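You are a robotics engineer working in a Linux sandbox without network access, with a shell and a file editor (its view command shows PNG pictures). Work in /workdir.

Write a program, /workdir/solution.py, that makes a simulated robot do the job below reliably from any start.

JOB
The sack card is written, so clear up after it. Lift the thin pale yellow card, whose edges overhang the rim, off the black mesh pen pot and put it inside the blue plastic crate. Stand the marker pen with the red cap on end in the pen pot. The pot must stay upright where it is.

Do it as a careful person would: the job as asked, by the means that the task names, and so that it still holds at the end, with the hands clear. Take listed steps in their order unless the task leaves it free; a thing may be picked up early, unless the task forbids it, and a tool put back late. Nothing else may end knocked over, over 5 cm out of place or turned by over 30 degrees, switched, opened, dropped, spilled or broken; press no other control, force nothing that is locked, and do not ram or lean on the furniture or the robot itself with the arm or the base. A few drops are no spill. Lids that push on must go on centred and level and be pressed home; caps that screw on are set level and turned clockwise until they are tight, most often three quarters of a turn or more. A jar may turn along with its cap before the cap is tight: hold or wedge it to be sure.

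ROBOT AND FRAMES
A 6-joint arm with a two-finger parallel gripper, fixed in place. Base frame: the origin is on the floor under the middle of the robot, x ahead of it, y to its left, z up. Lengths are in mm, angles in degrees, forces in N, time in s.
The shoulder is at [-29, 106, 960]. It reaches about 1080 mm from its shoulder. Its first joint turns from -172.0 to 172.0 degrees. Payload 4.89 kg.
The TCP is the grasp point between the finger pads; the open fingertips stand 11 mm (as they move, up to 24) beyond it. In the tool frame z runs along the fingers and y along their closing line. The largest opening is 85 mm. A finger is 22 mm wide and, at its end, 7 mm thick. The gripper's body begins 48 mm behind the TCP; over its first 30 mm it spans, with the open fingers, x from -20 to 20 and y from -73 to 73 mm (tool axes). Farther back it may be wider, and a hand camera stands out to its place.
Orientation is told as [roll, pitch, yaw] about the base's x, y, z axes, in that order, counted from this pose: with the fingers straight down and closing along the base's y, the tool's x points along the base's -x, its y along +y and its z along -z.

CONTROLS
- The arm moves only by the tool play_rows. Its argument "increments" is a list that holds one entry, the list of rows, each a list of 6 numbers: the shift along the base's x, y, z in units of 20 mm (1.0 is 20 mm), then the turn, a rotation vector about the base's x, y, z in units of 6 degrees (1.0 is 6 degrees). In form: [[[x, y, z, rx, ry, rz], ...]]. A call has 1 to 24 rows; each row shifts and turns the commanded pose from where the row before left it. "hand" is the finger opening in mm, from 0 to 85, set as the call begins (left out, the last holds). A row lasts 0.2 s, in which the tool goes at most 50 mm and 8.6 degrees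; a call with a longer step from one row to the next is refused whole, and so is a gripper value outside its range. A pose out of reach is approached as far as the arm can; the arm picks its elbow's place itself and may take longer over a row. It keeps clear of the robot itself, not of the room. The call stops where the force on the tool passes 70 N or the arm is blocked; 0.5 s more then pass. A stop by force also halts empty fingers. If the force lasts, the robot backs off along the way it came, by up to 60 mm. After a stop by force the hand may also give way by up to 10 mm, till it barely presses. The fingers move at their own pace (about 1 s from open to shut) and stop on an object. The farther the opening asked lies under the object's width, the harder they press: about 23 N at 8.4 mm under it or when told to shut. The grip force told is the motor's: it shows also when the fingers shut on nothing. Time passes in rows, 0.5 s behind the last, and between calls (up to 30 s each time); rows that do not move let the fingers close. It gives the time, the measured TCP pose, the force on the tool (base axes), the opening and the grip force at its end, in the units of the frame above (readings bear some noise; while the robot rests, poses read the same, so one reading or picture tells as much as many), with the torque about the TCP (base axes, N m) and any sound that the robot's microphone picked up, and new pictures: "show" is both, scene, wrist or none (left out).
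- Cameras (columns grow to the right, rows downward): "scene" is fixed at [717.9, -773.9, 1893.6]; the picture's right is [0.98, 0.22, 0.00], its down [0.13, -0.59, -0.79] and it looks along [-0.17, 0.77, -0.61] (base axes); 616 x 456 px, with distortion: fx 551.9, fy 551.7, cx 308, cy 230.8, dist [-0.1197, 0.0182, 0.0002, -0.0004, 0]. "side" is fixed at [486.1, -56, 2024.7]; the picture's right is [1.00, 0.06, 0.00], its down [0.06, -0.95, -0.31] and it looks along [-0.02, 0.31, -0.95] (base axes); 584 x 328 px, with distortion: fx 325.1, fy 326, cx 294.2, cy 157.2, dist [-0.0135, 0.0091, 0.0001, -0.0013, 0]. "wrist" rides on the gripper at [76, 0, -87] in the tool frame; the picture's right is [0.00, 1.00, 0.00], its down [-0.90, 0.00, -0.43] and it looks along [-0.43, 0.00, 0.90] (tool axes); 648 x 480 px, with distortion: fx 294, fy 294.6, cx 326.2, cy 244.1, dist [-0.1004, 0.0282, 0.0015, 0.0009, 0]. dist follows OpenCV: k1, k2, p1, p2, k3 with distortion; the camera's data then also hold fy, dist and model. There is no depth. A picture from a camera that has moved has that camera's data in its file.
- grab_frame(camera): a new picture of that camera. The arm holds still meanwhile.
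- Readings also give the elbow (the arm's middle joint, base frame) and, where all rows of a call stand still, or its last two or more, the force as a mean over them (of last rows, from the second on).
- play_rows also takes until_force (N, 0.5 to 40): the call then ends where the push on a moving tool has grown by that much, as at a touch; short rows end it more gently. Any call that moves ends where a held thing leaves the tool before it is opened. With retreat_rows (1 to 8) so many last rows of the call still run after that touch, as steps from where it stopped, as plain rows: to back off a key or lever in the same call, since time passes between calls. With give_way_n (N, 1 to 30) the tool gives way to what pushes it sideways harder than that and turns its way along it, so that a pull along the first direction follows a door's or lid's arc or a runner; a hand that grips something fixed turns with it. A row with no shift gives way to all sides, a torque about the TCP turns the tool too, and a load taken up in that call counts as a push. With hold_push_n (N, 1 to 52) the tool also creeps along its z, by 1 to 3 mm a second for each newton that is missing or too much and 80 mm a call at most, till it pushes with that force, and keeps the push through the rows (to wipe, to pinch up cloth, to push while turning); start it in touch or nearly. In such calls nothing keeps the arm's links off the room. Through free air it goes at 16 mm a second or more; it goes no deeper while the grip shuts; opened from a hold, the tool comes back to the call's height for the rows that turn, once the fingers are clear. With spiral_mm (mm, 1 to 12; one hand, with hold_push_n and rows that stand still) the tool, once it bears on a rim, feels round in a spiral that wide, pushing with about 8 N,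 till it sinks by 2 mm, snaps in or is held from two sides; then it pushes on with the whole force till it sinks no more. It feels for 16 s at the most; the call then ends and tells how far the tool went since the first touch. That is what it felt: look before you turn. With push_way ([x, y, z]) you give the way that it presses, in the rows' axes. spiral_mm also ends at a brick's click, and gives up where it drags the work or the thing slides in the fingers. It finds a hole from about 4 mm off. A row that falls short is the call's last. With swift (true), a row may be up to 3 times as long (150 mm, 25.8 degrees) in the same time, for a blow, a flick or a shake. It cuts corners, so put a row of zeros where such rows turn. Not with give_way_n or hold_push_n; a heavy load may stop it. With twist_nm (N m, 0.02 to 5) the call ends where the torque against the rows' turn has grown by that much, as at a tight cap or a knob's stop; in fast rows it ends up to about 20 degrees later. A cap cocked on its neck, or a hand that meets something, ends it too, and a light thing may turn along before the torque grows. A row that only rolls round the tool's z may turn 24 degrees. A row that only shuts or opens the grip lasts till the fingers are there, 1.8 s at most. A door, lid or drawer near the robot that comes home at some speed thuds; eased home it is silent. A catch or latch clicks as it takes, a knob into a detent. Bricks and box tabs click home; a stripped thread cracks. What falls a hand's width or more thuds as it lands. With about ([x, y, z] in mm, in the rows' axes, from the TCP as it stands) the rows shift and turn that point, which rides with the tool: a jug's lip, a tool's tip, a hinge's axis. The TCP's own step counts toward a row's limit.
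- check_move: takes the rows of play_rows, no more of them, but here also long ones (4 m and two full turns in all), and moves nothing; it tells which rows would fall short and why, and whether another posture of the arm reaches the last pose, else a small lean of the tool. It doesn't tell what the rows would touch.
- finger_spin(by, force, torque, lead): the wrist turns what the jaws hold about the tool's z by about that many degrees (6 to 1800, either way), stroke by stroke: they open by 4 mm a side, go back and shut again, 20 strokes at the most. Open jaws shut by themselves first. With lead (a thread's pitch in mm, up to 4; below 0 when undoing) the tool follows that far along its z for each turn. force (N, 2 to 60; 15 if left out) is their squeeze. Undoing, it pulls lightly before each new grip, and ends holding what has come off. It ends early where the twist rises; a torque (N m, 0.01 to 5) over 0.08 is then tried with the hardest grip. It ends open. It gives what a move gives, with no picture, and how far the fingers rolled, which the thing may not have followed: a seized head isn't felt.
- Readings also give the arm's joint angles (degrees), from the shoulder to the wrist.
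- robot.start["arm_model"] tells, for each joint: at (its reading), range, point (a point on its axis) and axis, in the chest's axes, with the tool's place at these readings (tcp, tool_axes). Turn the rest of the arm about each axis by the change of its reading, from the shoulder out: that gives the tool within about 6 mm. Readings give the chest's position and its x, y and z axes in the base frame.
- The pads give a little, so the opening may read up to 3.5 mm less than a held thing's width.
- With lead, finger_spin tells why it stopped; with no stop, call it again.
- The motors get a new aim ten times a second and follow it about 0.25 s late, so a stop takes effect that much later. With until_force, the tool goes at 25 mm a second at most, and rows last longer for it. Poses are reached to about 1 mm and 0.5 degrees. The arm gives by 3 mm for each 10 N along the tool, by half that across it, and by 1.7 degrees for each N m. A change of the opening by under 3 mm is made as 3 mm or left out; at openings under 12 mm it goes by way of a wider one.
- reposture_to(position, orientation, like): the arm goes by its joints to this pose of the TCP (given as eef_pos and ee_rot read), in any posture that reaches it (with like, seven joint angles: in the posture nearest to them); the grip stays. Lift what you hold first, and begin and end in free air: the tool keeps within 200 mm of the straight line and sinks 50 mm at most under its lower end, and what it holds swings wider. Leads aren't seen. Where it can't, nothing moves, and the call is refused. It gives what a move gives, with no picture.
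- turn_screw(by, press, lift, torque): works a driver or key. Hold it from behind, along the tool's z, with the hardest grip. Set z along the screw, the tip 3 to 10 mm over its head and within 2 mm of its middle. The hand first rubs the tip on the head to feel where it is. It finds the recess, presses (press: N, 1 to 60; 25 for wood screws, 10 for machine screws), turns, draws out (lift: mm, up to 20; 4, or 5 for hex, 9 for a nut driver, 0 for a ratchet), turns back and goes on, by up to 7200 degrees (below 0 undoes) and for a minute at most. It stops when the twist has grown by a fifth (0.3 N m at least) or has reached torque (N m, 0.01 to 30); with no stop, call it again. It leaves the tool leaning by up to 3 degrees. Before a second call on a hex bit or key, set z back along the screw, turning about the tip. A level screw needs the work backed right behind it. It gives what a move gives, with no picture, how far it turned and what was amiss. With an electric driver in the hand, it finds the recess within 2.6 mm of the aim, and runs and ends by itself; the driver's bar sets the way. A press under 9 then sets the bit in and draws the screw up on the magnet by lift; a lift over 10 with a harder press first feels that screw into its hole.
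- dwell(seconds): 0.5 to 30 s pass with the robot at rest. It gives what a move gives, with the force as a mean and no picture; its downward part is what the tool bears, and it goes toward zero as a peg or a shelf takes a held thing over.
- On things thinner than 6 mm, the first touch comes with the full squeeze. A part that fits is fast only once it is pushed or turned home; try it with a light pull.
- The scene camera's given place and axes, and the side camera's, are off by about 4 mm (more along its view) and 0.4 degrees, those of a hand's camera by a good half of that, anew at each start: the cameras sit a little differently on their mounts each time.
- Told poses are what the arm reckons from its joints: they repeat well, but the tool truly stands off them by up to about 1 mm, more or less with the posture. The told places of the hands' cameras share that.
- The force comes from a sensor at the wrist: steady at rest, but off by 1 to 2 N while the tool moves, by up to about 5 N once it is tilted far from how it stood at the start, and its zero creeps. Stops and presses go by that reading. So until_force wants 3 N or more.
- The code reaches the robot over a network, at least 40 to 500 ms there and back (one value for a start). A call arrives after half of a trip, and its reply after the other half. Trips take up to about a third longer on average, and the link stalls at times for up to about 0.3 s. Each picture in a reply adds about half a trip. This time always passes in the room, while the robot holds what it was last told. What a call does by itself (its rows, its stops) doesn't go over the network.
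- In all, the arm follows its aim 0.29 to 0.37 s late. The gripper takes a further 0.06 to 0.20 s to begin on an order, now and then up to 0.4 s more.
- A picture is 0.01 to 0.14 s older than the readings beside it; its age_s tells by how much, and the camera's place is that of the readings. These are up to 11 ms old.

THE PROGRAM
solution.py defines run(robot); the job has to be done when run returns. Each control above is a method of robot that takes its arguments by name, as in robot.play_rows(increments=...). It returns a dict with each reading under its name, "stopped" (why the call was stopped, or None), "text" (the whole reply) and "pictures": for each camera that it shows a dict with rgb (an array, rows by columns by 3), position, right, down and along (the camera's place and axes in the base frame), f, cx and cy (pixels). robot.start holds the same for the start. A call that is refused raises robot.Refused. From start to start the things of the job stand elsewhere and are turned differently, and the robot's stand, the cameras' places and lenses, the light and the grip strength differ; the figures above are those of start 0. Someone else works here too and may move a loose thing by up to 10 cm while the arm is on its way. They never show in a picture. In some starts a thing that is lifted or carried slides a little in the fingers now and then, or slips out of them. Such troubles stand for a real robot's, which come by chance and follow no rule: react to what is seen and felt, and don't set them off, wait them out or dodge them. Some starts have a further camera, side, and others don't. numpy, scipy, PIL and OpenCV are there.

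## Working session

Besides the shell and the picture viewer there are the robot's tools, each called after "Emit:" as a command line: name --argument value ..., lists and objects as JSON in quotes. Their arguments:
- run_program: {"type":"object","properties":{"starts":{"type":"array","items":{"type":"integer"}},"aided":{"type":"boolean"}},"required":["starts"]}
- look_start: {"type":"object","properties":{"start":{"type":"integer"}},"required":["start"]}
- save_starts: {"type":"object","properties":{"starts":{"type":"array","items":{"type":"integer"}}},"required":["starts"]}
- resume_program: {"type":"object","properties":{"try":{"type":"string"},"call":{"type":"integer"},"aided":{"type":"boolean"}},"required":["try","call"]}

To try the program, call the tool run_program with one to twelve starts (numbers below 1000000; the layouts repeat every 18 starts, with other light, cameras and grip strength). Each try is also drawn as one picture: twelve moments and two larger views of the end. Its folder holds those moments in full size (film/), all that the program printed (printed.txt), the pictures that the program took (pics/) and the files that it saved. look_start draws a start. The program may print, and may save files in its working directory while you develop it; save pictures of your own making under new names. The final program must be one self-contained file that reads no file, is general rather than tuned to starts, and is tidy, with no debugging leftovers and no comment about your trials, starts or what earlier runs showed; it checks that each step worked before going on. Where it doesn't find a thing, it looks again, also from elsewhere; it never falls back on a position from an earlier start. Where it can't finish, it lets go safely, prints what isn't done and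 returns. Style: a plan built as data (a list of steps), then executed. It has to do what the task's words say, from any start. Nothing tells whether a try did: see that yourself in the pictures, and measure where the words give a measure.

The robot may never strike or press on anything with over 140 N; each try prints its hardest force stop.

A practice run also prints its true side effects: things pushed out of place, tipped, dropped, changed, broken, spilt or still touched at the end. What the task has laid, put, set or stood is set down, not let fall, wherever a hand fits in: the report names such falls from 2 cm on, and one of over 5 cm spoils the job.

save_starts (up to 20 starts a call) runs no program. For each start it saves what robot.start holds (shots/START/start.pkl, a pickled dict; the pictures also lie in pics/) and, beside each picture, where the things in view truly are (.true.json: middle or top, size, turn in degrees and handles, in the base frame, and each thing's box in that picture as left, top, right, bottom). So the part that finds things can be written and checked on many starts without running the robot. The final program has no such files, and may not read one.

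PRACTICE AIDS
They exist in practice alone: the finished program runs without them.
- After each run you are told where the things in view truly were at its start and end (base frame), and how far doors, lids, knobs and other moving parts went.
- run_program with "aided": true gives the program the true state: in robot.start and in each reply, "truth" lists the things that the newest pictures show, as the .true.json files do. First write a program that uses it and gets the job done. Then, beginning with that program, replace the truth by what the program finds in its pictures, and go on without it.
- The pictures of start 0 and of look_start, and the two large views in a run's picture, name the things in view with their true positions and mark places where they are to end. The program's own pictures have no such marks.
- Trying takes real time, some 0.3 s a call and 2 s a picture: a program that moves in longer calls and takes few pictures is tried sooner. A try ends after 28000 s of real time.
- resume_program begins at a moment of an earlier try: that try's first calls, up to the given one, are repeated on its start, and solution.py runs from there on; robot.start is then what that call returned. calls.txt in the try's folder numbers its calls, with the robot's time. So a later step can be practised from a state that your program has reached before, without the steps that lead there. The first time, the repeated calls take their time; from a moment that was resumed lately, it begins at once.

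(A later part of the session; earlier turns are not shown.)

```bash
cd /workdir && ls -la dev && cat dev/p0_head.py && cat dev/p1_vision.py
```

```text
total 2260
drwxr-xr-x 2 agent agent    4096 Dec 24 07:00 .
drwxr-xr-x 7 agent agent    4096 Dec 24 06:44 ..
-rw-r--r-- 1 agent agent     167 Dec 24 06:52 data.py
-rw-r--r-- 1 agent agent     850 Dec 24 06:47 exp1.py
-rw-r--r-- 1 agent agent    1057 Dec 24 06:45 exp2.py
-rw-r--r-- 1 agent agent    1970 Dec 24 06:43 kin0.py
-rw-r--r-- 1 agent agent 2204510 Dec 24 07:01 maps.pkl
-rw-r--r-- 1 agent agent     587 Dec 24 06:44 mont.py
-rw-r--r-- 1 agent agent    1786 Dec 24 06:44 mot0.py
-rw-r--r-- 1 agent agent    2861 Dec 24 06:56 p0_head.py
-rw-r--r-- 1 agent agent    9888 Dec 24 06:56 p1_vision.py
-rw-r--r-- 1 agent agent    4930 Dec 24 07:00 p2_map.py
-rw-r--r-- 1 agent agent    9687 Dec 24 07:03 p3_arm.py
-rw-r--r-- 1 agent agent   12222 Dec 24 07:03 p4_plan.py
-rw-r--r-- 1 agent agent     897 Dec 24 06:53 t_col.py
-rw-r--r-- 1 agent agent     588 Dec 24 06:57 t_map.py
-rw-r--r-- 1 agent agent    1463 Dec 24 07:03 t_plan.py
-rw-r--r-- 1 agent agent    1737 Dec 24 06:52 t_stereo.py
-rw-r--r-- 1 agent agent    1070 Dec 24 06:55 t_vis.py
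-rw-r--r-- 1 agent agent    2444 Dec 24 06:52 v_cam.py
"""Clear up after the sack card: the card goes into the crate, the marker into the pen pot.

Lengths are in mm and angles in degrees, in the robot's base frame, unless a name says otherwise.
"""
import copy
import itertools
from dataclasses import dataclass
from typing import Callable

import cv2
import numpy as np
from scipy import ndimage, optimize
from scipy.spatial.transform import Rotation

UP = np.array([0.0, 0.0, 1.0])

# The things of the job.
CARD_HALF = np.array([63.5, 38.0])
POT_RADIUS, POT_HEIGHT, POT_FLOOR = 40.0, 98.0, 3.0
CRATE_RIM_HALF = np.array([200.0, 150.0])
CRATE_FOOT_HALF = np.array([195.0, 145.0])
CRATE_HEIGHT, CRATE_WALL, CRATE_FLOOR = 170.0, 18.0, 5.0
MARKER_RADIUS = 9.0
CAP_HALF, TAIL_END, TAIL_LENGTH = 23.0, 112.0, 7.5  # along the marker, from the middle of its cap

# Where the bench is looked for; its height and its outline are measured.
SEARCH_LOW, SEARCH_HIGH, SEARCH_Z = np.array([250.0, -600.0]), np.array([1150.0, 1100.0]), 880.0
TALLEST = 270.0  # nothing on the bench stands higher than this
CELL = 10.0  # of the height map
MOUNT_SPREAD = np.array([2.0, 2.0, 3.0, 0.25, 0.25, 0.25])  # how far the hand camera sits off its told place


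class Setback(Exception):
    """A step did not work; the plan goes on at the step named (by default the same one)."""

    def __init__(self, reason, resume=None):
        super().__init__(reason)
        self.resume = resume


# ---------------------------------------------------------------- geometry

def turn(axis, degrees):
    """Rotation matrices about the base's x, y or z, for one angle or for many."""
    angle = np.radians(np.asarray(degrees, float))
    vectors = angle.reshape(-1, 1) * np.eye(3)["xyz".index(axis)]
    return Rotation.from_rotvec(vectors).as_matrix().reshape(angle.shape + (3, 3))


def heading(degrees):
    """Level unit vectors at these azimuths."""
    angle = np.radians(degrees)
    return np.stack([np.cos(angle), np.sin(angle), 0 * angle], -1)


def azimuth(vector):
    return np.degrees(np.arctan2(vector[..., 1], vector[..., 0]))


def rotate(rotations, vectors):
    return np.einsum("...ij,...j->...i", rotations, vectors)


def combinations(*axes):
    """Every combination of these values, one to a row."""
    return np.array(list(itertools.product(*axes)), float)


def box_distance(points, half):
    """Signed distance from level points to a rectangle about the origin."""
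    over = np.abs(points[..., :2]) - half
    return np.linalg.norm(np.maximum(over, 0), axis=-1) + np.minimum(over.max(-1), 0)


def plane_grid(z, step, low=SEARCH_LOW, high=SEARCH_HIGH):
    x, y = np.meshgrid(np.arange(low[0], high[0], step), np.arange(low[1], high[1], step), indexing="ij")
    return np.stack([x, y, np.full(x.shape, z)], -1).astype(float)


def ramp(values, zero, one):
    return np.clip((values - zero) / (one - zero), 0, 1)


# ---------------------------------------------------------------- pictures

class View:
    """One picture with its camera."""

    FINGER_ROW = 275  # in the hand camera's picture the fingers lie below this row

    def __init__(self, picture, on_hand=True):
        self.rgb = np.asarray(picture["rgb"], np.float32)
        self.position = np.asarray(picture["position"], float)
        self.axes = np.array([picture["right"], picture["down"], picture["along"]], float)
        self.focal = np.array([picture["f"], picture.get("fy", picture["f"])], float)
        self.middle = np.array([picture["cx"], picture["cy"]], float)
        self.dist = np.asarray(picture.get("dist", np.zeros(5)), float)
        self.free = np.ones(self.rgb.shape[:2], np.float32)
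        if on_hand:
            self.free[self._fingers()] = 0
        log = np.log(cv2.GaussianBlur(self.rgb, (0, 0), 0.9) + 6)
        self.tint = np.dstack([log[..., 1] - log[..., 0], log[..., 2] - log[..., 1], log[..., 1]])
        self.maps = {}

    def _fingers(self):
        dark = cv2.GaussianBlur(self.rgb.max(2), (0, 0), 1.5) < 62
        dark[:self.FINGER_ROW] = False
        labels, _ = ndimage.label(dark)
        hand = np.isin(labels, np.setdiff1d(labels[-1], [0]))
        return ndimage.binary_dilation(hand | ndimage.binary_closing(hand, iterations=4), iterations=4)

    def classify(self, wood):
        """Rate each pixel's colour from 0 to 1; the bench's wood is the colour reference."""
        green, blue, light = np.moveaxis(self.tint - wood.astype(np.float32), -1, 0)
        lit = ramp(light, -0.7, -0.4)
        crate = ramp(blue, 0.40, 0.52) * ramp(green, 0.17, 0.24)
        self.maps = {
            "card": ramp(green, 0.025, 0.055) * ramp(green, 0.19, 0.15) * lit
                    * ramp(blue, -0.16, -0.08) * ramp(blue - 0.5 * np.maximum(light, 0), 0.17, 0.09),
            "red": ramp(green, -0.24, -0.42) * ramp(blue, -0.12, -0.02),
            "white": ramp(blue, 0.06, 0.13) * ramp(green, 0.2, 0.16) * lit,
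            "blue": cv2.morphologyEx(crate, cv2.MORPH_CLOSE, np.ones((9, 9), np.uint8)),
            "dark": ramp(light, -0.3, -1.5) * (1 - crate) * ramp(green, -0.3, -0.15),
        }
        return self

    def remounted(self, error):
        """This view, with its camera shifted and turned in its own axes."""
        view = copy.copy(self)
        view.position = self.position + error[:3] @ self.axes
        view.axes = Rotation.from_rotvec(error[3:], degrees=True).as_matrix() @ self.axes
        return view

    def project(self, points):
        local = (np.asarray(points, float) - self.position) @ self.axes.T
        depth = local[..., 2]
        x, y = (local[..., i] / np.maximum(depth, 1e-6) for i in (0, 1))
        k1, k2, p1, p2, k3 = self.dist
        r2 = np.minimum(x * x + y * y, 9.0)
        gain = 1 + r2 * (k1 + r2 * (k2 + r2 * k3))
        u = x * gain + 2 * p1 * x * y + p2 * (r2 + 2 * x * x)
        v = y * gain + 2 * p2 * x * y + p1 * (r2 + 2 * y * y)
        pixels = np.stack([u, v], -1) * self.focal + self.middle
        pixels[(depth < 20) | (r2 > 2.6)] = -1e4
        return pixels

    def sample(self, image, points):
        """An image's values at a table of points, and whether each point is in plain view."""
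        pixels = self.project(points).astype(np.float32)
        values = cv2.remap(image, pixels, None, cv2.INTER_LINEAR, borderMode=cv2.BORDER_REPLICATE)
        return values, cv2.remap(self.free, pixels, None, cv2.INTER_LINEAR) > 0.99


# ---------------------------------------------------------------- finding things
# A thing's pattern is a list of (colour, inner points, outer points) in its own frame: the colour
# shows at each inner point and not at the outer point that goes with it. `gap` sets how far the
# points stand from the edge between them, so a small gap measures finely and a wide one searches.

def outline(half, z=0.0, count=6, trim=0.88):
    """Points round a rectangle, with their outward normals."""
    points, normals = [], []
    for axis, side, along in itertools.product((0, 1), (-1, 1), np.linspace(-trim, trim, count)):
        normal, tangent = side * np.eye(3)[axis], np.eye(3)[1 - axis]
        points.append(normal * half[axis] + tangent * along * half[1 - axis] + z * UP)
        normals.append(normal)
    return np.array(points), np.array(normals)


def edge(colour, points, normals, gap):
    return colour, points - gap * normals, points + gap * normals


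def card_pattern(gap):
    """Origin: the card's middle. The finest fit takes any change of colour as its edge."""
    return [edge("card" if gap > 2 else "any", *outline(CARD_HALF, count=6 if gap > 2 else 24), gap)]


def marker_pattern(gap):
    """Origin: the middle of the cap; x runs to the tail."""
    def sides(colour, stations):
        at = combinations(stations, (-1, 1), (0,))
        return edge(colour, at * [1, MARKER_RADIUS - 0.5, 0], at * [0, 1, 0], gap)

    ends = combinations((-CAP_HALF, CAP_HALF, TAIL_END - TAIL_LENGTH, TAIL_END), (-3, 3), (0,))
    ways = np.outer(np.repeat((-1, 1, -1, 1), 2), [1, 0, 0])
    return [sides("red", np.linspace(-16, 16, 4)), sides("white", np.linspace(34, 96, 5)),
            edge("red", ends, ways, min(gap, 3.5))]


def pot_pattern(gap):
    """Origin: the middle of the foot. The foot is a dark disc and the rim a thin dark ring."""
    ways = heading(np.arange(0, 360, 15.0))
    foot, rim = POT_RADIUS * ways + 3 * UP, (POT_RADIUS - 1) * ways + (POT_HEIGHT - 2) * UP
    return [edge("dark", foot, ways, gap), ("dark", rim, rim + (gap + 3) * ways),
            ("dark", rim, rim - (gap + 3) * ways)]


def crate_pattern(gap):
    """Origin: the middle of the foot. Only the edges that bound it in a picture count there."""
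    rim, ways = outline(CRATE_RIM_HALF, CRATE_HEIGHT)
    foot, _ = outline(CRATE_FOOT_HALF)
    return [edge("blue", rim, 0.7 * (ways + UP), gap), edge("blue", foot, 0.7 * (ways - UP), gap)]


@dataclass(frozen=True)
class Kind:
    pattern: Callable
    colour: str  # the colour at its origin
    yaws: tuple  # the turns to try
    gaps: tuple  # from searching to measuring
    radius: float
    least: float  # the lowest match that counts as found


CARD = Kind(card_pattern, "card", tuple(range(0, 180, 10)), (7, 4, 2.5), 70, 0.5)
MARKER = Kind(marker_pattern, "red", tuple(range(0, 360, 5)), (5, 3, 2), 80, 0.45)
POT = Kind(pot_pattern, "dark", (0,), (5, 3, 2), 40, 0.25)
CRATE = Kind(crate_pattern, "blue", tuple(range(0, 180, 6)), (24, 12, 6, 3), 220, 0.2)


def match(pattern, views, origins, rotations):
    """How well the pattern shows at each of these poses, from 0 to 1."""
    total, seen_count = np.zeros(len(origins)), np.zeros(len(origins))
    for colour, inner, outer in pattern:
        placed = [origins[:, None] + np.einsum("nij,kj->nki", rotations, p) for p in (inner, outer)]
        for view in views:
            image = view.rgb if colour == "any" else view.maps[colour]
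            (inside, seen_in), (outside, seen_out) = (view.sample(image, p) for p in placed)
            step = inside - outside
            if colour == "any":
                step = np.hypot(step.mean(-1), 4 * (step[..., 1] - 0.87 * step[..., 0]))
                step = step / (step + 40)
            total += (step * (seen_in & seen_out)).sum(1)
            seen_count += (seen_in & seen_out).sum(1)
    size = sum(len(inner) for _, inner, _ in pattern)
    return total / np.maximum(seen_count, 0.7 * size * max(1, len(views) / 2))


def upright_match(pattern, views):
    """The match as a function of places, each [x, y, z, yaw]."""
    return lambda places: match(pattern, views, places[:, :3], turn("z", places[:, 3]))


def climb(score, start, steps, halvings=3):
    """Hill climbing on a shrinking grid; returns the best values and their score."""
    moves = combinations(*[(0, -1, 1) if step else (0,) for step in steps]) * steps
    best = np.array(start, float)
    for _ in range(halvings + 1):
        for _ in range(12):
            scores = score(best + moves)
            best = best + moves[scores.argmax()]
            if scores.argmax() == 0:
                break
        moves = moves / 2
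    return best, scores.max()


def refine(kind, views, place, gaps, free_height=False):
    for gap in gaps:
        spin = np.degrees(gap / kind.radius) * (len(kind.yaws) > 1)
        steps = np.array([gap, gap, 2 * gap * free_height, spin]) / 2
        place, score = climb(upright_match(kind.pattern(gap), views), place, steps)
    return place, score


def find(kind, views, z, near=None, within=170.0, free_height=False):
    """The place [x, y, z, yaw] of a thing whose origin is at about height z, or None."""
    step = min(kind.gaps[0], 20.0)
    bounds = () if near is None else (near[:2] - within, near[:2] + within)
    grid = plane_grid(z, step, *bounds)
    samples = [view.sample(view.maps[kind.colour], grid) for view in views]
    shown = sum(v * seen for v, seen in samples) / np.maximum(sum(seen for _, seen in samples), 1)
    shown = ndimage.uniform_filter(shown, 1 if kind is MARKER else 5)
    order = np.argsort(-shown, axis=None)[:30000 // len(kind.yaws)]
    seeds = grid.reshape(-1, 3)[order[shown.ravel()[order] > 0.35]]
    if not len(seeds):
        return None
    places = np.c_[np.repeat(seeds, len(kind.yaws), 0), np.tile(kind.yaws, len(seeds))]
    scores = upright_match(kind.pattern(kind.gaps[0]), views)(places)
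    fits = []
    for _ in range(3):
        place = places[scores.argmax()]
        fits.append(refine(kind, views, place, kind.gaps[:2], free_height))
        scores[np.linalg.norm((places - place)[:, :2], axis=1) < 3 * step] = -1
    place, score = max(fits, key=lambda fit: fit[1])
    DEBUG.append([round(float(f[1]),2) for f in fits])
    if score < kind.least:
        return None
    return refine(kind, views, place, kind.gaps[2:], free_height)[0]
DEBUG=[]
```

```bash
cd /workdir && cat dev/p2_map.py && cat dev/p3_arm.py
```

```text
def calibrate(views, places):
    """Fit the hand camera's mounting error, and the card's place, to views of the card from all round.

    Returns the error (a shift and a rotation vector, in the camera's axes) and the place.
    """
    corners = combinations((-1, 1), (-1, 1), (0,)) * np.r_[CARD_HALF, 0]

    def corners_at(place):
        return place[:3] + rotate(turn("z", place[3]), corners)

    seen = [view.project(corners_at(place)) for view, place in zip(views, places)]

    def misfit(values):
        error, place = values[:6], values[6:]
        offsets = [view.remounted(error).project(corners_at(place)) - pixels for view, pixels in zip(views, seen)]
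        return np.r_[np.ravel(offsets) / 0.7, error / MOUNT_SPREAD]

    fit = optimize.least_squares(misfit, np.r_[np.zeros(6), places[0]], loss="soft_l1")
    return fit.x[:6], fit.x[6:]


# ---------------------------------------------------------------- the bench and what stands on it

def stereo_heights(view, other, grid, step):
    """The height of what `view` sees towards each point of a level grid; `other` stands beside it along y."""
    base = other.position[1] - view.position[1]
    way = 1 if base > 0 else -1
    images, seen = [], []
    for each in (view, other):
        log = np.log(each.rgb + 8)
        detail = cv2.GaussianBlur(log, (0, 0), 0.8) - 0.8 * cv2.GaussianBlur(log, (0, 0), 12)
        image, visible = each.sample(detail, grid[:, ::way])
        image = 128 + 160 * (image - np.median(image[visible], axis=0))
        images.append((np.clip(image, 0, 255) * visible[..., None]).astype(np.uint8))
        seen.append(ndimage.binary_erosion(visible, iterations=3))
    lowest, span = -48, 16 * int(np.ceil((48 + 0.55 * abs(base)) / 16))
    matcher = cv2.StereoSGBM_create(lowest, span, 7, P1=1200, P2=7000, disp12MaxDiff=1, preFilterCap=63,
                                    uniquenessRatio=12, speckleWindowSize=80, speckleRange=1,
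                                    mode=cv2.STEREO_SGBM_MODE_SGBM_3WAY)
    shift = matcher.compute(*images) / 16
    rows, columns = np.indices(shift.shape)
    partner = np.clip(np.rint(columns - shift).astype(int), 0, shift.shape[1] - 1)
    shift[(shift < lowest) | ~seen[0] | ~seen[1][rows, partner]] = np.nan
    reach = abs(base) / (abs(base) + step * shift[:, ::way])
    return view.position[2] + (grid[..., 2] - view.position[2]) * reach


def survey_bench(views):
    """From a row of views: the bench's height, its front edge, its colour and a height map of what is on it."""
    step = 2.0
    grid = plane_grid(SEARCH_Z, step, SEARCH_LOW, SEARCH_HIGH + [0, 150])
    depths = []
    for view in views:
        others = sorted(views, key=lambda other: np.linalg.norm(other.position - view.position))[1:3]
        depths.append([stereo_heights(view, other, grid, step) for other in others])
    levels = np.ravel(depths)[::7]
    counts, bins = np.histogram(levels, np.arange(SEARCH_Z - 120, SEARCH_Z + 120, 6))
    bench = float(np.median(levels[np.abs(levels - bins[counts.argmax()] - 3) < 12]))
    tints = [view.sample(view.tint, grid)[0] for view in views]
    flat = [np.abs(np.array(pair) - bench) < 12 for pair in depths]
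    wood = np.median(np.concatenate([tint[level.all(0)] for tint, level in zip(tints, flat)]), axis=0)

    # Space is free wherever a line of sight passes through it to a point that can be trusted:
    # bare wood, or a patterned spot on whose height two pairs of views agree.
    heights = np.full(plane_grid(0, CELL).shape[:2], bench + TALLEST)
    bench_x = []
    for view, (first, second), tint, level in zip(views, depths, tints, flat):
        wooden = (np.abs(cv2.blur(tint, (3, 3)) - wood)[..., :2] < [0.055, 0.15]).all(-1)
        unmatched = np.isnan(first) & np.isnan(second)
        bare = ndimage.binary_opening((level.any(0) | unmatched) & wooden, iterations=2)
        patterned = cv2.blur(np.abs(tint[..., 2] - np.roll(tint[..., 2], 3, axis=1)), (15, 9)) > 0.1
        trusted = bare | ndimage.binary_opening(patterned & (np.abs(first - second) < 14))
        bench_x.append(grid[bare & level.all(0), 0])
        ends = np.where(bare, bench, first)[trusted]
        rays = (grid[trusted] - view.position) / (SEARCH_Z - view.position[2])
        for z in np.arange(bench, bench + TALLEST, CELL):
            passing = view.position + rays[ends < z + 4] * (z - view.position[2])
            cells = np.rint((passing[:, :2] - SEARCH_LOW) / CELL).astype(int)
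            cells = cells[((cells >= 0) & (cells < heights.shape)).all(1)]
            hits = np.bincount(np.ravel_multi_index(cells.T, heights.shape), minlength=heights.size)
            heights[(hits.reshape(heights.shape) >= 6) & (heights > z)] = z
    front = float(np.percentile(np.concatenate(bench_x), 0.3))
    heights[plane_grid(0, CELL)[..., 0] < front + 2 * CELL] = bench
    return bench, front, wood, ndimage.grey_dilation(ndimage.grey_opening(heights, 3), 3)


# ---------------------------------------------------------------- the arm and the hand
# A pose is a TCP position with a matrix whose columns are the tool's axes. Both may hold many poses.

TOOL_DOWN = np.diag([-1.0, 1.0, -1.0])
CAMERA = np.array([76.0, 0.0, -87.0])
PAD_HALF_WIDTH, PAD_LENGTH, PAD_THICKNESS = 11.0, 37.0, 7.0


def tool_axes(way, dip, roll):
    """The tool pointing along azimuth `way` and `dip` below level; at roll 0 its camera is on top."""
    return turn("z", way) @ turn("y", 90 + np.asarray(dip, float)) @ turn("z", 180 + np.asarray(roll, float))


def tip_reach(opening):
    """How far the fingertips stand beyond the TCP; they swing on links."""
    return np.sqrt(57.5 ** 2 - (opening / 2 - 5.5) ** 2) - 33.0


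def finger_balls(opening):
    """The finger pads as balls [x, y, z, radius] in the tool frame."""
    radius = PAD_THICKNESS / 2
    across, along = PAD_HALF_WIDTH - radius, tip_reach(opening) - radius
    return combinations((-across, across), (-opening / 2 - radius, opening / 2 + radius),
                        (along, along - 15, along - 30), (radius,))


def hand_balls(opening):
    """The rest of the hand, with its camera."""
    half = opening / 2
    side = [[0, half + 10, tip_reach(opening) - 44, 15], [0, 0.55 * half + 31, -42, 16],
            [0, 0.2 * half + 46, -64, 19], [0, 24, -68, 23]]
    middle = [[0, 0, -96, 41], [0, 0, -130, 41], [52, 0, -118, 20], [82, 0, -97, 30]]
    return np.r_[side, np.multiply(side, [1, -1, 1, 1]), middle]


def place_balls(balls, position, axes):
    """Balls in the tool frame, carried to these poses: (centres, radii)."""
    return position[..., None, :] + np.einsum("...ij,kj->...ki", axes, balls[:, :3]), balls[:, 3]


def segment_distance(points, start, end):
    along = (end - start)[..., None, :]
    offset = points - start[..., None, :]
    share = np.clip((offset * along).sum(-1) / (along * along).sum(-1), 0, 1)
    return np.linalg.norm(offset - share[..., None] * along, axis=-1)


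class Arm:
    """Kinematics of the arm in the posture that it starts in: elbow up, wrist unflipped."""

    UPPER, FORE, SIDEWAYS, WRIST, HAND = 425.0, 392.0, 134.0, 100.0, 242.0
    JOINTS = [0, 1, 3, 4, 5, 6]  # the readings that belong to a joint

    def __init__(self, start):
        model = start["arm_model"]
        self.base = np.add(start["chest position"], model["point"][0])
        self.limits = np.array(model["range"])[self.JOINTS]

    def _links(self, joints):
        q = np.moveaxis(np.radians(joints), -1, 0)[..., None]
        out, side = heading(joints[..., 0]), heading(joints[..., 0] + 90)
        elbow = self.base + self.UPPER * (np.sin(q[1]) * out + np.cos(q[1]) * UP)
        wrist = elbow + self.FORE * (np.sin(q[1] + q[2]) * out + np.cos(q[1] + q[2]) * UP)
        bend = q[1] + q[2] - q[3]
        link = np.cos(bend) * out - np.sin(bend) * UP
        z = np.cos(q[4]) * side - np.sin(q[4]) * (np.sin(bend) * out + np.cos(bend) * UP)
        x = -np.cos(q[5]) * link - np.sin(q[5]) * np.cross(z, link)
        return side, elbow, wrist, link, np.stack([x, np.cross(z, x), z], -1)

    def pose(self, joints):
        side, _, wrist, link, axes = self._links(joints)
        return wrist + self.SIDEWAYS * side + self.WRIST * link + self.HAND * axes[..., 2], axes

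    def joints(self, position, axes):
        """Joint angles for these poses; NaN where one is out of reach."""
        z = axes[..., 2]
        centre = position - self.HAND * z - self.base
        with np.errstate(invalid="ignore", divide="ignore"):
            pan = azimuth(centre) - np.degrees(np.arcsin(self.SIDEWAYS / np.hypot(centre[..., 0], centre[..., 1])))
            out, side = heading(pan), heading(pan + 90)
            swing = np.arccos(np.clip((z * side).sum(-1), -1, 1))
            bend = np.arctan2(-(z * out).sum(-1), -z[..., 2])
            link = np.cos(bend)[..., None] * out - np.sin(bend)[..., None] * UP
            wrist = centre - self.WRIST * link
            far, high = (wrist * out).sum(-1), wrist[..., 2]
            elbow = np.arccos((far ** 2 + high ** 2 - self.UPPER ** 2 - self.FORE ** 2) / (2 * self.UPPER * self.FORE))
        lift = np.arctan2(far, high) - np.arctan2(self.FORE * np.sin(elbow), self.UPPER + self.FORE * np.cos(elbow))
        roll = np.arctan2(-(axes[..., 0] * np.cross(z, link)).sum(-1), -(axes[..., 0] * link).sum(-1))
        joints = np.degrees(np.stack([np.radians(pan), lift, elbow, lift + elbow - bend, swing, roll], -1))
        middle = self.limits.mean(1)
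        return (joints - middle + 180) % 360 - 180 + middle

    def slack(self, joints):
        """Degrees to spare before a joint's stop, a straight elbow or a straight wrist."""
        stops = np.minimum(joints - self.limits[:, 0], self.limits[:, 1] - joints).min(-1)
        singular = np.minimum(joints[..., 2] - 14, np.minimum(joints[..., 4], 180 - joints[..., 4]) - 10)
        return np.nan_to_num(np.minimum(stops, singular), nan=-1.0)

    def balls(self, joints):
        """The links as (centres, radii); the wrist's come last."""
        side, elbow, wrist, link, axes = self._links(joints)
        corner = wrist + self.SIDEWAYS * side
        neck = corner + self.WRIST * link
        upper = [(self.base + share * (elbow - self.base) + 138 * side, 56) for share in (0.5, 0.67, 0.84)]
        joint = [(elbow + offset * side, 64) for offset in (0, 70, 150)]
        fore = [(elbow + share * (wrist - elbow) + 7 * side, 44) for share in np.linspace(0.2, 0.88, 6)]
        end = [(wrist - 8 * side, 48), (wrist + 55 * side, 44), (corner - 15 * link, 48), (corner + 45 * link, 44),
               (neck - 15 * axes[..., 2], 48), (neck + 35 * axes[..., 2], 44), (neck + 80 * axes[..., 2], 42)]
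        parts = upper + joint + fore + end
        return np.stack([centre for centre, _ in parts], -2), np.array([radius for _, radius in parts], float)

    def self_gap(self, joints, hand):
        """The least gap between the wrist or the hand (centres, radii) and the rest of the robot."""
        side, elbow, wrist, _, _ = self._links(joints)
        base = np.broadcast_to(self.base, elbow.shape)
        centres, radii = self.balls(joints)
        centres, radii = np.concatenate([centres[..., -7:, :], hand[0]], -2), np.r_[radii[-7:], hand[1]]
        limbs = [(base - 200 * UP, base, 75), (base, base + 150 * side, 66), (base + 138 * side, elbow + 138 * side, 56)]
        gaps = [(segment_distance(centres, a, b) - radii - r).min(-1) for a, b, r in limbs]
        gaps.append((segment_distance(hand[0], elbow + 7 * side, wrist + 7 * side) - hand[1] - 44).min(-1))
        return np.min(gaps, 0)


# ---------------------------------------------------------------- the room

class Room:
    """What has been seen of the bench. A thing's place is [x, y, z, yaw], or None if it is not in the way."""

    def __init__(self, bench, front, heights):
        self.bench, self.front, self.heights = bench, front, heights
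        self.crate = self.pot = self.card = self.marker = self.field = None

    def settle(self, eye):
        """Take the things that are known by their own shapes out of the height map, seen from `eye`."""
        cells = plane_grid(self.bench, CELL)
        known = box_distance(self.local(cells, self.crate), CRATE_RIM_HALF) < 35
        top = self.pot[:3] + POT_HEIGHT * UP
        seen_past = eye + (cells - eye) * (top[2] - eye[2]) / (self.bench - eye[2])
        for points, tallest in ((cells, TALLEST), (seen_past, POT_HEIGHT + 25)):
            if self.card is None:
                covered = np.linalg.norm((points - top)[..., :2], axis=-1) < POT_RADIUS + 28
            else:
                covered = box_distance(self.local(points, self.card), CARD_HALF) < 25
            known |= covered & (self.heights <= self.bench + tallest + CELL)
        if self.marker is not None:
            known |= (self.marker_distance(cells) < 30) & (self.heights < self.bench + 55)
        self.heights = np.where(known | (self.heights < self.bench + 15), self.bench - CELL, self.heights)
        levels = self.bench + np.arange(0, 2 * TALLEST, CELL)
        self.field = ndimage.distance_transform_edt(levels > self.heights[..., None], CELL).astype(np.float32)

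    @staticmethod
    def local(points, place):
        return (points - place[:3]) @ turn("z", place[3])

    def marker_distance(self, points):
        local = self.local(points, self.marker)
        local[..., 0] -= np.clip(local[..., 0], -CAP_HALF, TAIL_END)
        return np.linalg.norm(local, axis=-1) - MARKER_RADIUS

    def distances(self, points):
        """From these points to each obstacle."""
        def standing(level_distance, height):
            above = points[..., 2] - self.bench - height
            return np.where(above > 0, np.hypot(np.maximum(level_distance, 0), above), level_distance)

        index = np.moveaxis((points - np.r_[SEARCH_LOW, self.bench]) / CELL, -1, 0)
        to_wall = np.abs(box_distance(self.local(points, self.crate), CRATE_RIM_HALF) + CRATE_WALL / 2)
        found = {"clutter": ndimage.map_coordinates(self.field, index, order=1, mode="nearest"),
                 "bench": standing(self.front - points[..., 0], CRATE_FLOOR),
                 "crate": standing(to_wall - CRATE_WALL / 2, CRATE_HEIGHT),
                 "pot": standing(np.linalg.norm((points - self.pot[:3])[..., :2], axis=-1) - POT_RADIUS, POT_HEIGHT)}
        if self.card is not None:
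            local = self.local(points, self.card)
            found["card"] = np.hypot(np.maximum(box_distance(local, CARD_HALF), 0), local[..., 2])
        if self.marker is not None:
            found["marker"] = self.marker_distance(points)
        return found
```

```bash
cd /workdir && cat dev/p4_plan.py && cat dev/t_plan.py && cat dev/data.py
```

```text
# ---------------------------------------------------------------- choosing poses
# Each chooser lays out many ways of doing its step as straight legs between TCP positions, with the
# tool's turn held, and ranks them by the room that they leave.

NO_LOAD = np.zeros((0, 4))
LEAST_GAP, EASY_GAP = 8.0, 45.0
CARD_OPENING, MARKER_OPENING = 44.0, 40.0
GRIP_STATION = -6.0  # where the marker is held, from the middle of its cap


@dataclass
class Way:
    cost: float
    stops: np.ndarray  # TCP positions, in order
    axes: np.ndarray
    info: tuple


class Planner:
    def __init__(self, arm, room):
        self.arm, self.room = arm, room

    def gap(self, joints, opening, load=NO_LOAD, touch=()):
        """The least gap round the robot.

        The pads and the load may come up to what `touch` names, and the hand needs half the gap to it.
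        """
        position, axes = self.arm.pose(joints)
        hand = place_balls(hand_balls(opening), position, axes)
        pads = place_balls(np.r_[finger_balls(opening), load], position, axes)
        gaps = [self.arm.self_gap(joints, hand)]
        for (centres, radii), weight in ((self.arm.balls(joints), 1), (hand, 2), (pads, None)):
            for name, distance in self.room.distances(centres).items():
                if name not in touch or weight:
                    gaps.append((distance - radii).min(-1) * (weight if name in touch else 1))
        return np.min(gaps, 0)

    def rank(self, stops, axes, costs, opening, load=NO_LOAD, touch=()):
        """The workable ways, best first."""
        shares = np.linspace(0, 1, 3, endpoint=False)[:, None]
        legs = stops[:, :-1, None] + shares * np.diff(stops, axis=1)[:, :, None]
        path = np.concatenate([legs.reshape(len(stops), -1, 3), stops[:, -1:]], 1)
        joints = self.arm.joints(path, np.broadcast_to(axes[:, None], path.shape + (3,)))
        slack = self.arm.slack(joints).min(1)
        smooth = (np.abs(np.diff(joints, axis=1)) < 45).all((1, 2))
        left, gap = np.flatnonzero((slack > 3) & smooth), np.full(len(stops), np.inf)
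        for point in np.argsort(path[..., 2].mean(0)):
            if len(left):
                gap[left] = np.minimum(gap[left], self.gap(joints[left, point], opening, load, touch))
                left = left[gap[left] > LEAST_GAP]
        costs = costs + 8 * ramp(gap, EASY_GAP, 0) ** 2 + 2 * ramp(slack, 20, 0) ** 2
        return [Way(costs[i], stops[i], axes[i], (round(gap[i]),round(slack[i]))) for i in left[np.argsort(costs[left])]]

    def route(self, start, goal, opening, load=NO_LOAD):
        """Joint-space corners of a free path between two sets of joint angles, or None."""
        def raised(joints, lift, back):
            position, axes = self.arm.pose(joints)
            return self.arm.joints(position + lift * UP - back * heading(joints[0]), axes)

        def least_gap(corners):
            path = np.concatenate([np.linspace(a, b, 20) for a, b in zip(corners, corners[1:])])
            if self.arm.slack(path).min() < 0:
                return -np.inf
            return self.gap(path, opening, load).min()

        need = min(35.0, self.gap(np.array([start, goal]), opening, load).min() - 4)
        options = [[start, goal]]
        for lift, back in itertools.product((50, 100, 160, 240), (0, 80)):
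            first, last = raised(start, lift, back), raised(goal, lift, back)
            options += [[start, raised((start + goal) / 2, lift, back), goal], [start, first, goal],
                        [start, last, goal], [start, first, last, goal]]
        spread = np.random.default_rng(0).normal(size=(300, 6)) * [25, 20, 25, 35, 25, 40]
        options += [[start, (start + goal) / 2 + [0, -15, -15, 0, 0, 0] + offset, goal] for offset in spread]
        best, best_gap = None, min(need, LEAST_GAP)
        for corners in options:
            gap = least_gap(corners)
            if gap >= need:
                return corners
            if gap > best_gap:
                best, best_gap = corners, gap
        return best

    def pinches(self):
        """Ways to slide the fingers round an overhanging part of the card: [above, before, at, lifted]."""
        card, pot = self.room.card, self.room.pot
        ways, offsets = combinations(np.arange(0, 360, 6), np.arange(-64, 65, 4)).T
        ahead, side = heading(ways), heading(ways + 90)
        middle = np.r_[pot[:2], card[2]] + offsets[:, None] * side

        def on_card(along, across):
            points = middle[:, None] + along[..., None] * ahead[:, None] + across[:, None] * side[:, None]
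            return box_distance(Room.local(points, card), CARD_HALF) < 0

        # The lower finger stops short of the pot, and the card's edge stays on the pads.
        beside = np.maximum(np.abs(offsets) - PAD_HALF_WIDTH, 0)
        depth = -np.sqrt(np.maximum((POT_RADIUS + 6) ** 2 - beside ** 2, 0))
        along, across = combinations(np.arange(-90, 1, 2), (-9, -3, 3, 9)).T
        depth = np.minimum(depth, np.where(on_card(along[None], across), along, 0).min(1) + 27)
        behind, across = combinations(np.arange(1, 28, 2), np.linspace(-10, 10, 6)).T
        overlap = on_card(depth[:, None] - behind, across).mean(1)

        index, dips, rolls = combinations(np.flatnonzero(overlap > 0.45), (6, 12, 18), (-90, 90)).T
        index = index.astype(int)
        axes = tool_axes(ways[index], dips, rolls)
        # The shut pads lift the near edge so far that the card's far side does not bear on the rim.
        rise = (POT_RADIUS - depth[index]) * np.tan(np.radians(dips)) + 2
        tip = middle[index] + depth[index, None] * ahead[index] + rise[:, None] * UP
        at = tip - tip_reach(0) * axes[..., 2]
        level = at - np.maximum(rise - 8, 0)[:, None] * UP
        before = level - 55 * ahead[index]
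        stops = np.stack([before + 90 * UP, before, level, at, at + 90 * UP], 1)
        return self.rank(stops, axes, 3 * (1 - overlap[index]) + dips / 12, CARD_OPENING, touch=("card", "pot"))

    def layings(self, held):
        """Ways to lay the card down in the crate: [above, edge on the floor, hand low, hand free, above].

        `held` is the card's pose in the tool frame.
        """
        crate, floor = self.room.crate, self.room.bench + CRATE_FLOOR
        centre, card_axes = held
        ways = []
        for quarter in range(4):
            # The card slopes down to one of its edges, along the x of `slide`.
            slide = card_axes @ turn("z", 90 * quarter)
            if slide[2, 0] < 0.6:
                continue
            half = CARD_HALF[::-1] if quarter % 2 else CARD_HALF
            spots = combinations(np.arange(-120, 121, 24), np.arange(-72, 73, 24), (0,), np.arange(0, 360, 15))
            corners = combinations((-half[0], half[0]), (-half[1], half[1]), (0,))
            lying = spots[:, None, :3] + np.einsum("nij,kj->nki", turn("z", spots[:, 3]), corners)
            margin = -box_distance(lying, CRATE_RIM_HALF - CRATE_WALL).max(1)
            index, slopes, slants = combinations(np.flatnonzero(margin > 18), (45, 55, 65, 73, 80), (0, 70)).T
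            spot, margin = spots[index.astype(int)], margin[index.astype(int)]
            downhill = heading(spot[:, 3] + crate[3])
            axes = turn("z", spot[:, 3] + crate[3]) @ turn("y", slopes) @ slide.T
            rests = np.r_[crate[:2], floor] + rotate(turn("z", crate[3]), spot[:, :3])
            down = rests + half[0] * downhill + 2 * UP - rotate(axes, centre + half[0] * slide[:, 0])

            # Opened, the lower finger takes the high edge down with it and then draws out from under it.
            balls = finger_balls(CARD_OPENING)
            pads, radii = place_balls(balls[balls[:, 1] * slide[1, 2] < 0], down, axes)
            under = ((pads - rests[:, None]) * downhill[:, None]).sum(-1).max(1) + radii[0] + half[0]
            sink = (pads[..., 2] - radii).min(1) - floor - 7
            low = down - sink[:, None] * UP - (under - 8)[:, None] * downhill
            free = low - 20 * downhill
            rise = (CRATE_HEIGHT + 30) * UP - slants[:, None] * heading(azimuth(down - self.arm.base))
            stops = np.stack([down + rise, down, low, free, free + rise], 1)
            costs = slopes / 40 + half[0] / 50 + ramp(margin, 60, 20) + 2 * (1 - slide[2, 0]) + slants / 200
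            ways += self.rank(stops, axes, costs, CARD_OPENING, card_balls(held), touch=("bench",))
        return sorted(ways, key=lambda way: way.cost)

    def card_pinches(self):
        """The pinches, ranked together with the best way of laying the card down that each one leaves."""
        card, ranked, kinds = self.room.card, [], set()
        for pinch in self.pinches():
            centre, axes = held = pinched(card, pinch.stops[3], pinch.axes)
            kind = (round(np.degrees(np.arctan2(axes[0, 0], axes[2, 0])) % 180 / 14), axes[1, 2] > 0, centre[0] > 0)
            if kind in kinds or (ranked and pinch.cost + 2.5 > min(way.cost for way in ranked)):
                continue
            kinds.add(kind)
            self.room.card = None
            layings = self.layings(held)
            self.room.card = card
            if layings:
                ranked.append(Way(pinch.cost + layings[0].cost, pinch.stops, pinch.axes, (pinch.info,layings[0],len(kinds))))
        return sorted(ranked, key=lambda way: way.cost)

    def marker_grips(self, stations=(GRIP_STATION,), tilts=(0, 10, 20, 30, 40)):
        """Ways to take the lying marker: [above, at]. With a tilt the hand leans back over the cap."""
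        marker = self.room.marker
        station, tilt, roll, skew = combinations(stations, tilts, (0, 180), (0, -7, 7)).T
        axes = tool_axes(marker[3] + skew, 90 - tilt, roll)
        # The pads' lowest corner is to pass just over the bench, with the marker across their middle.
        lean = np.radians(np.abs(tilt))
        past = (MARKER_RADIUS - 2 - PAD_HALF_WIDTH * np.sin(lean)) / np.cos(lean)
        tip = marker[:3] + station[:, None] * heading(marker[3]) + past[:, None] * axes[..., 2]
        at = tip - tip_reach(2 * MARKER_RADIUS) * axes[..., 2]
        stops = np.stack([at + 110 * UP, at], 1)
        costs = np.abs(np.abs(tilt) - 20) / 25 + roll / 90 + np.abs(skew) / 7
        return self.rank(stops, axes, costs, MARKER_OPENING, touch=("bench", "marker"))

    def standings(self, held):
        """Ways to stand the marker in the pot: [above, on its floor, clear].

        `held` is the marker's pose in the tool frame.
        """
        cap, marker_axes = held
        way, lean = combinations(np.arange(0, 360, 6), (0, 8, 15)).T
        along = marker_axes[:, 0]
        across = np.array([0.0, 0.0, 1.0]) - along[2] * along
        across /= np.linalg.norm(across)
        axes = turn("z", way) @ turn("y", lean) @ np.array([across, np.cross(-along, across), -along])
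        tail = self.room.pot[:3] * [1, 1, 0] + (self.room.bench + POT_FLOOR) * UP
        tail = tail - (0.5 * POT_HEIGHT * np.tan(np.radians(lean)))[:, None] * heading(way)
        down = tail - rotate(axes, cap + TAIL_END * along)
        stops = np.stack([down + (POT_HEIGHT + 35) * UP, down, down - 50 * axes[..., 2] + 45 * UP], 1)
        return self.rank(stops, axes, lean / 5, MARKER_OPENING, touch=("pot",))


def in_hand(place, position, axes):
    """A level thing's pose in the frame of a tool at this pose."""
    return (place[:3] - position) @ axes, axes.T @ turn("z", place[3])


def pinched(card, position, axes):
    """The card's pose in the tool frame once the pads have shut on it and turned it to their plane."""
    centre, card_axes = in_hand(card, position, axes)
    flat = Rotation.align_vectors([[0, np.sign(card_axes[1, 2]), 0]], [card_axes[:, 2]])[0].as_matrix()
    tip = np.array([0, 0, tip_reach(0)])
    return (tip + flat @ (centre - tip)) * [1, 0, 1], flat @ card_axes


def card_balls(held):
    spots = combinations((-1, -0.33, 0.33, 1), (-1, 0, 1), (0,)) * np.r_[CARD_HALF, 0]
    return np.c_[held[0] + spots @ held[1].T, np.ones(len(spots))]


def marker_balls(held):
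    stations = np.linspace(MARKER_RADIUS - CAP_HALF, TAIL_END - MARKER_RADIUS, 6)
    return np.c_[held[0] + np.outer(stations, held[1][:, 0]), np.full(6, MARKER_RADIUS)]

exec(''.join(open(f).read() for f in ['p0_head.py','p1_vision.py','p2_map.py','p3_arm.py','p4_plan.py']))
from data import load
import time,pickle,sys
np.set_printoptions(precision=0,suppress=True,linewidth=200)
M=pickle.load(open('maps.pkl','rb'))
def setup(s,card=True):
    st,v,T=load(s);b,front,h=M[s];room=Room(880.,front,h-b+880)
    pl=lambda n,z:np.r_[T[n]['centre'][:2],z,T[n]['yaw']]
    room.crate=pl('plastic crate',880);room.pot=pl('pen pot',880);room.card=pl('sack card',978)
    m=pl('marker pen',889);m[:3]+=44.5*heading(m[3]);m[3]+=180;room.marker=m
    room.settle(np.array([430,np.clip(room.pot[1],-130,260),1470.]))
    return Planner(Arm(st),room),room,st
def desc(w): z=w.axes[:,2];return 'c%.1f az%d dip%d'%(w.cost,azimuth(z),np.degrees(np.arcsin(min(1,-z[2]))))
if __name__=='__main__':
 for s in range(18,36):
    P,room,st=setup(s);t0=time.time();o=[s]
    W=P.card_pinches();o+=['PINCH',len(W)]
    if W:
        L=W[0].info[1];h=pinched(room.card,W[0].stops[3],W[0].axes)
        o+=[desc(W[0]),W[0].info[0],h[0],'rel%d'%(np.degrees(np.arctan2(h[1][0,0],h[1][2,0]))%180),'LAY',desc(L),L.info,'slope%d'%np.degrees(np.arccos(abs(L.axes[2,1])))]
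    room.card=None
    G=P.marker_grips();o+=['GRIP',len(G)]
    if G:
        o+=[desc(G[0]),G[0].info];m=room.marker;room.marker=None
        S=P.standings(in_hand(m,G[0].stops[1],G[0].axes));o+=['STAND',len(S)]
        if S:o+=[desc(S[0]),S[0].info]
    print(*o,round(time.time()-t0,1))
import pickle,glob,numpy as np
def load(s):
    st,v=pickle.load(open(glob.glob(f'/workdir/runs/00[45]_start{s}/views.pkl')[0],'rb'))
    T=v[-1][2]
    return st,v,T
```

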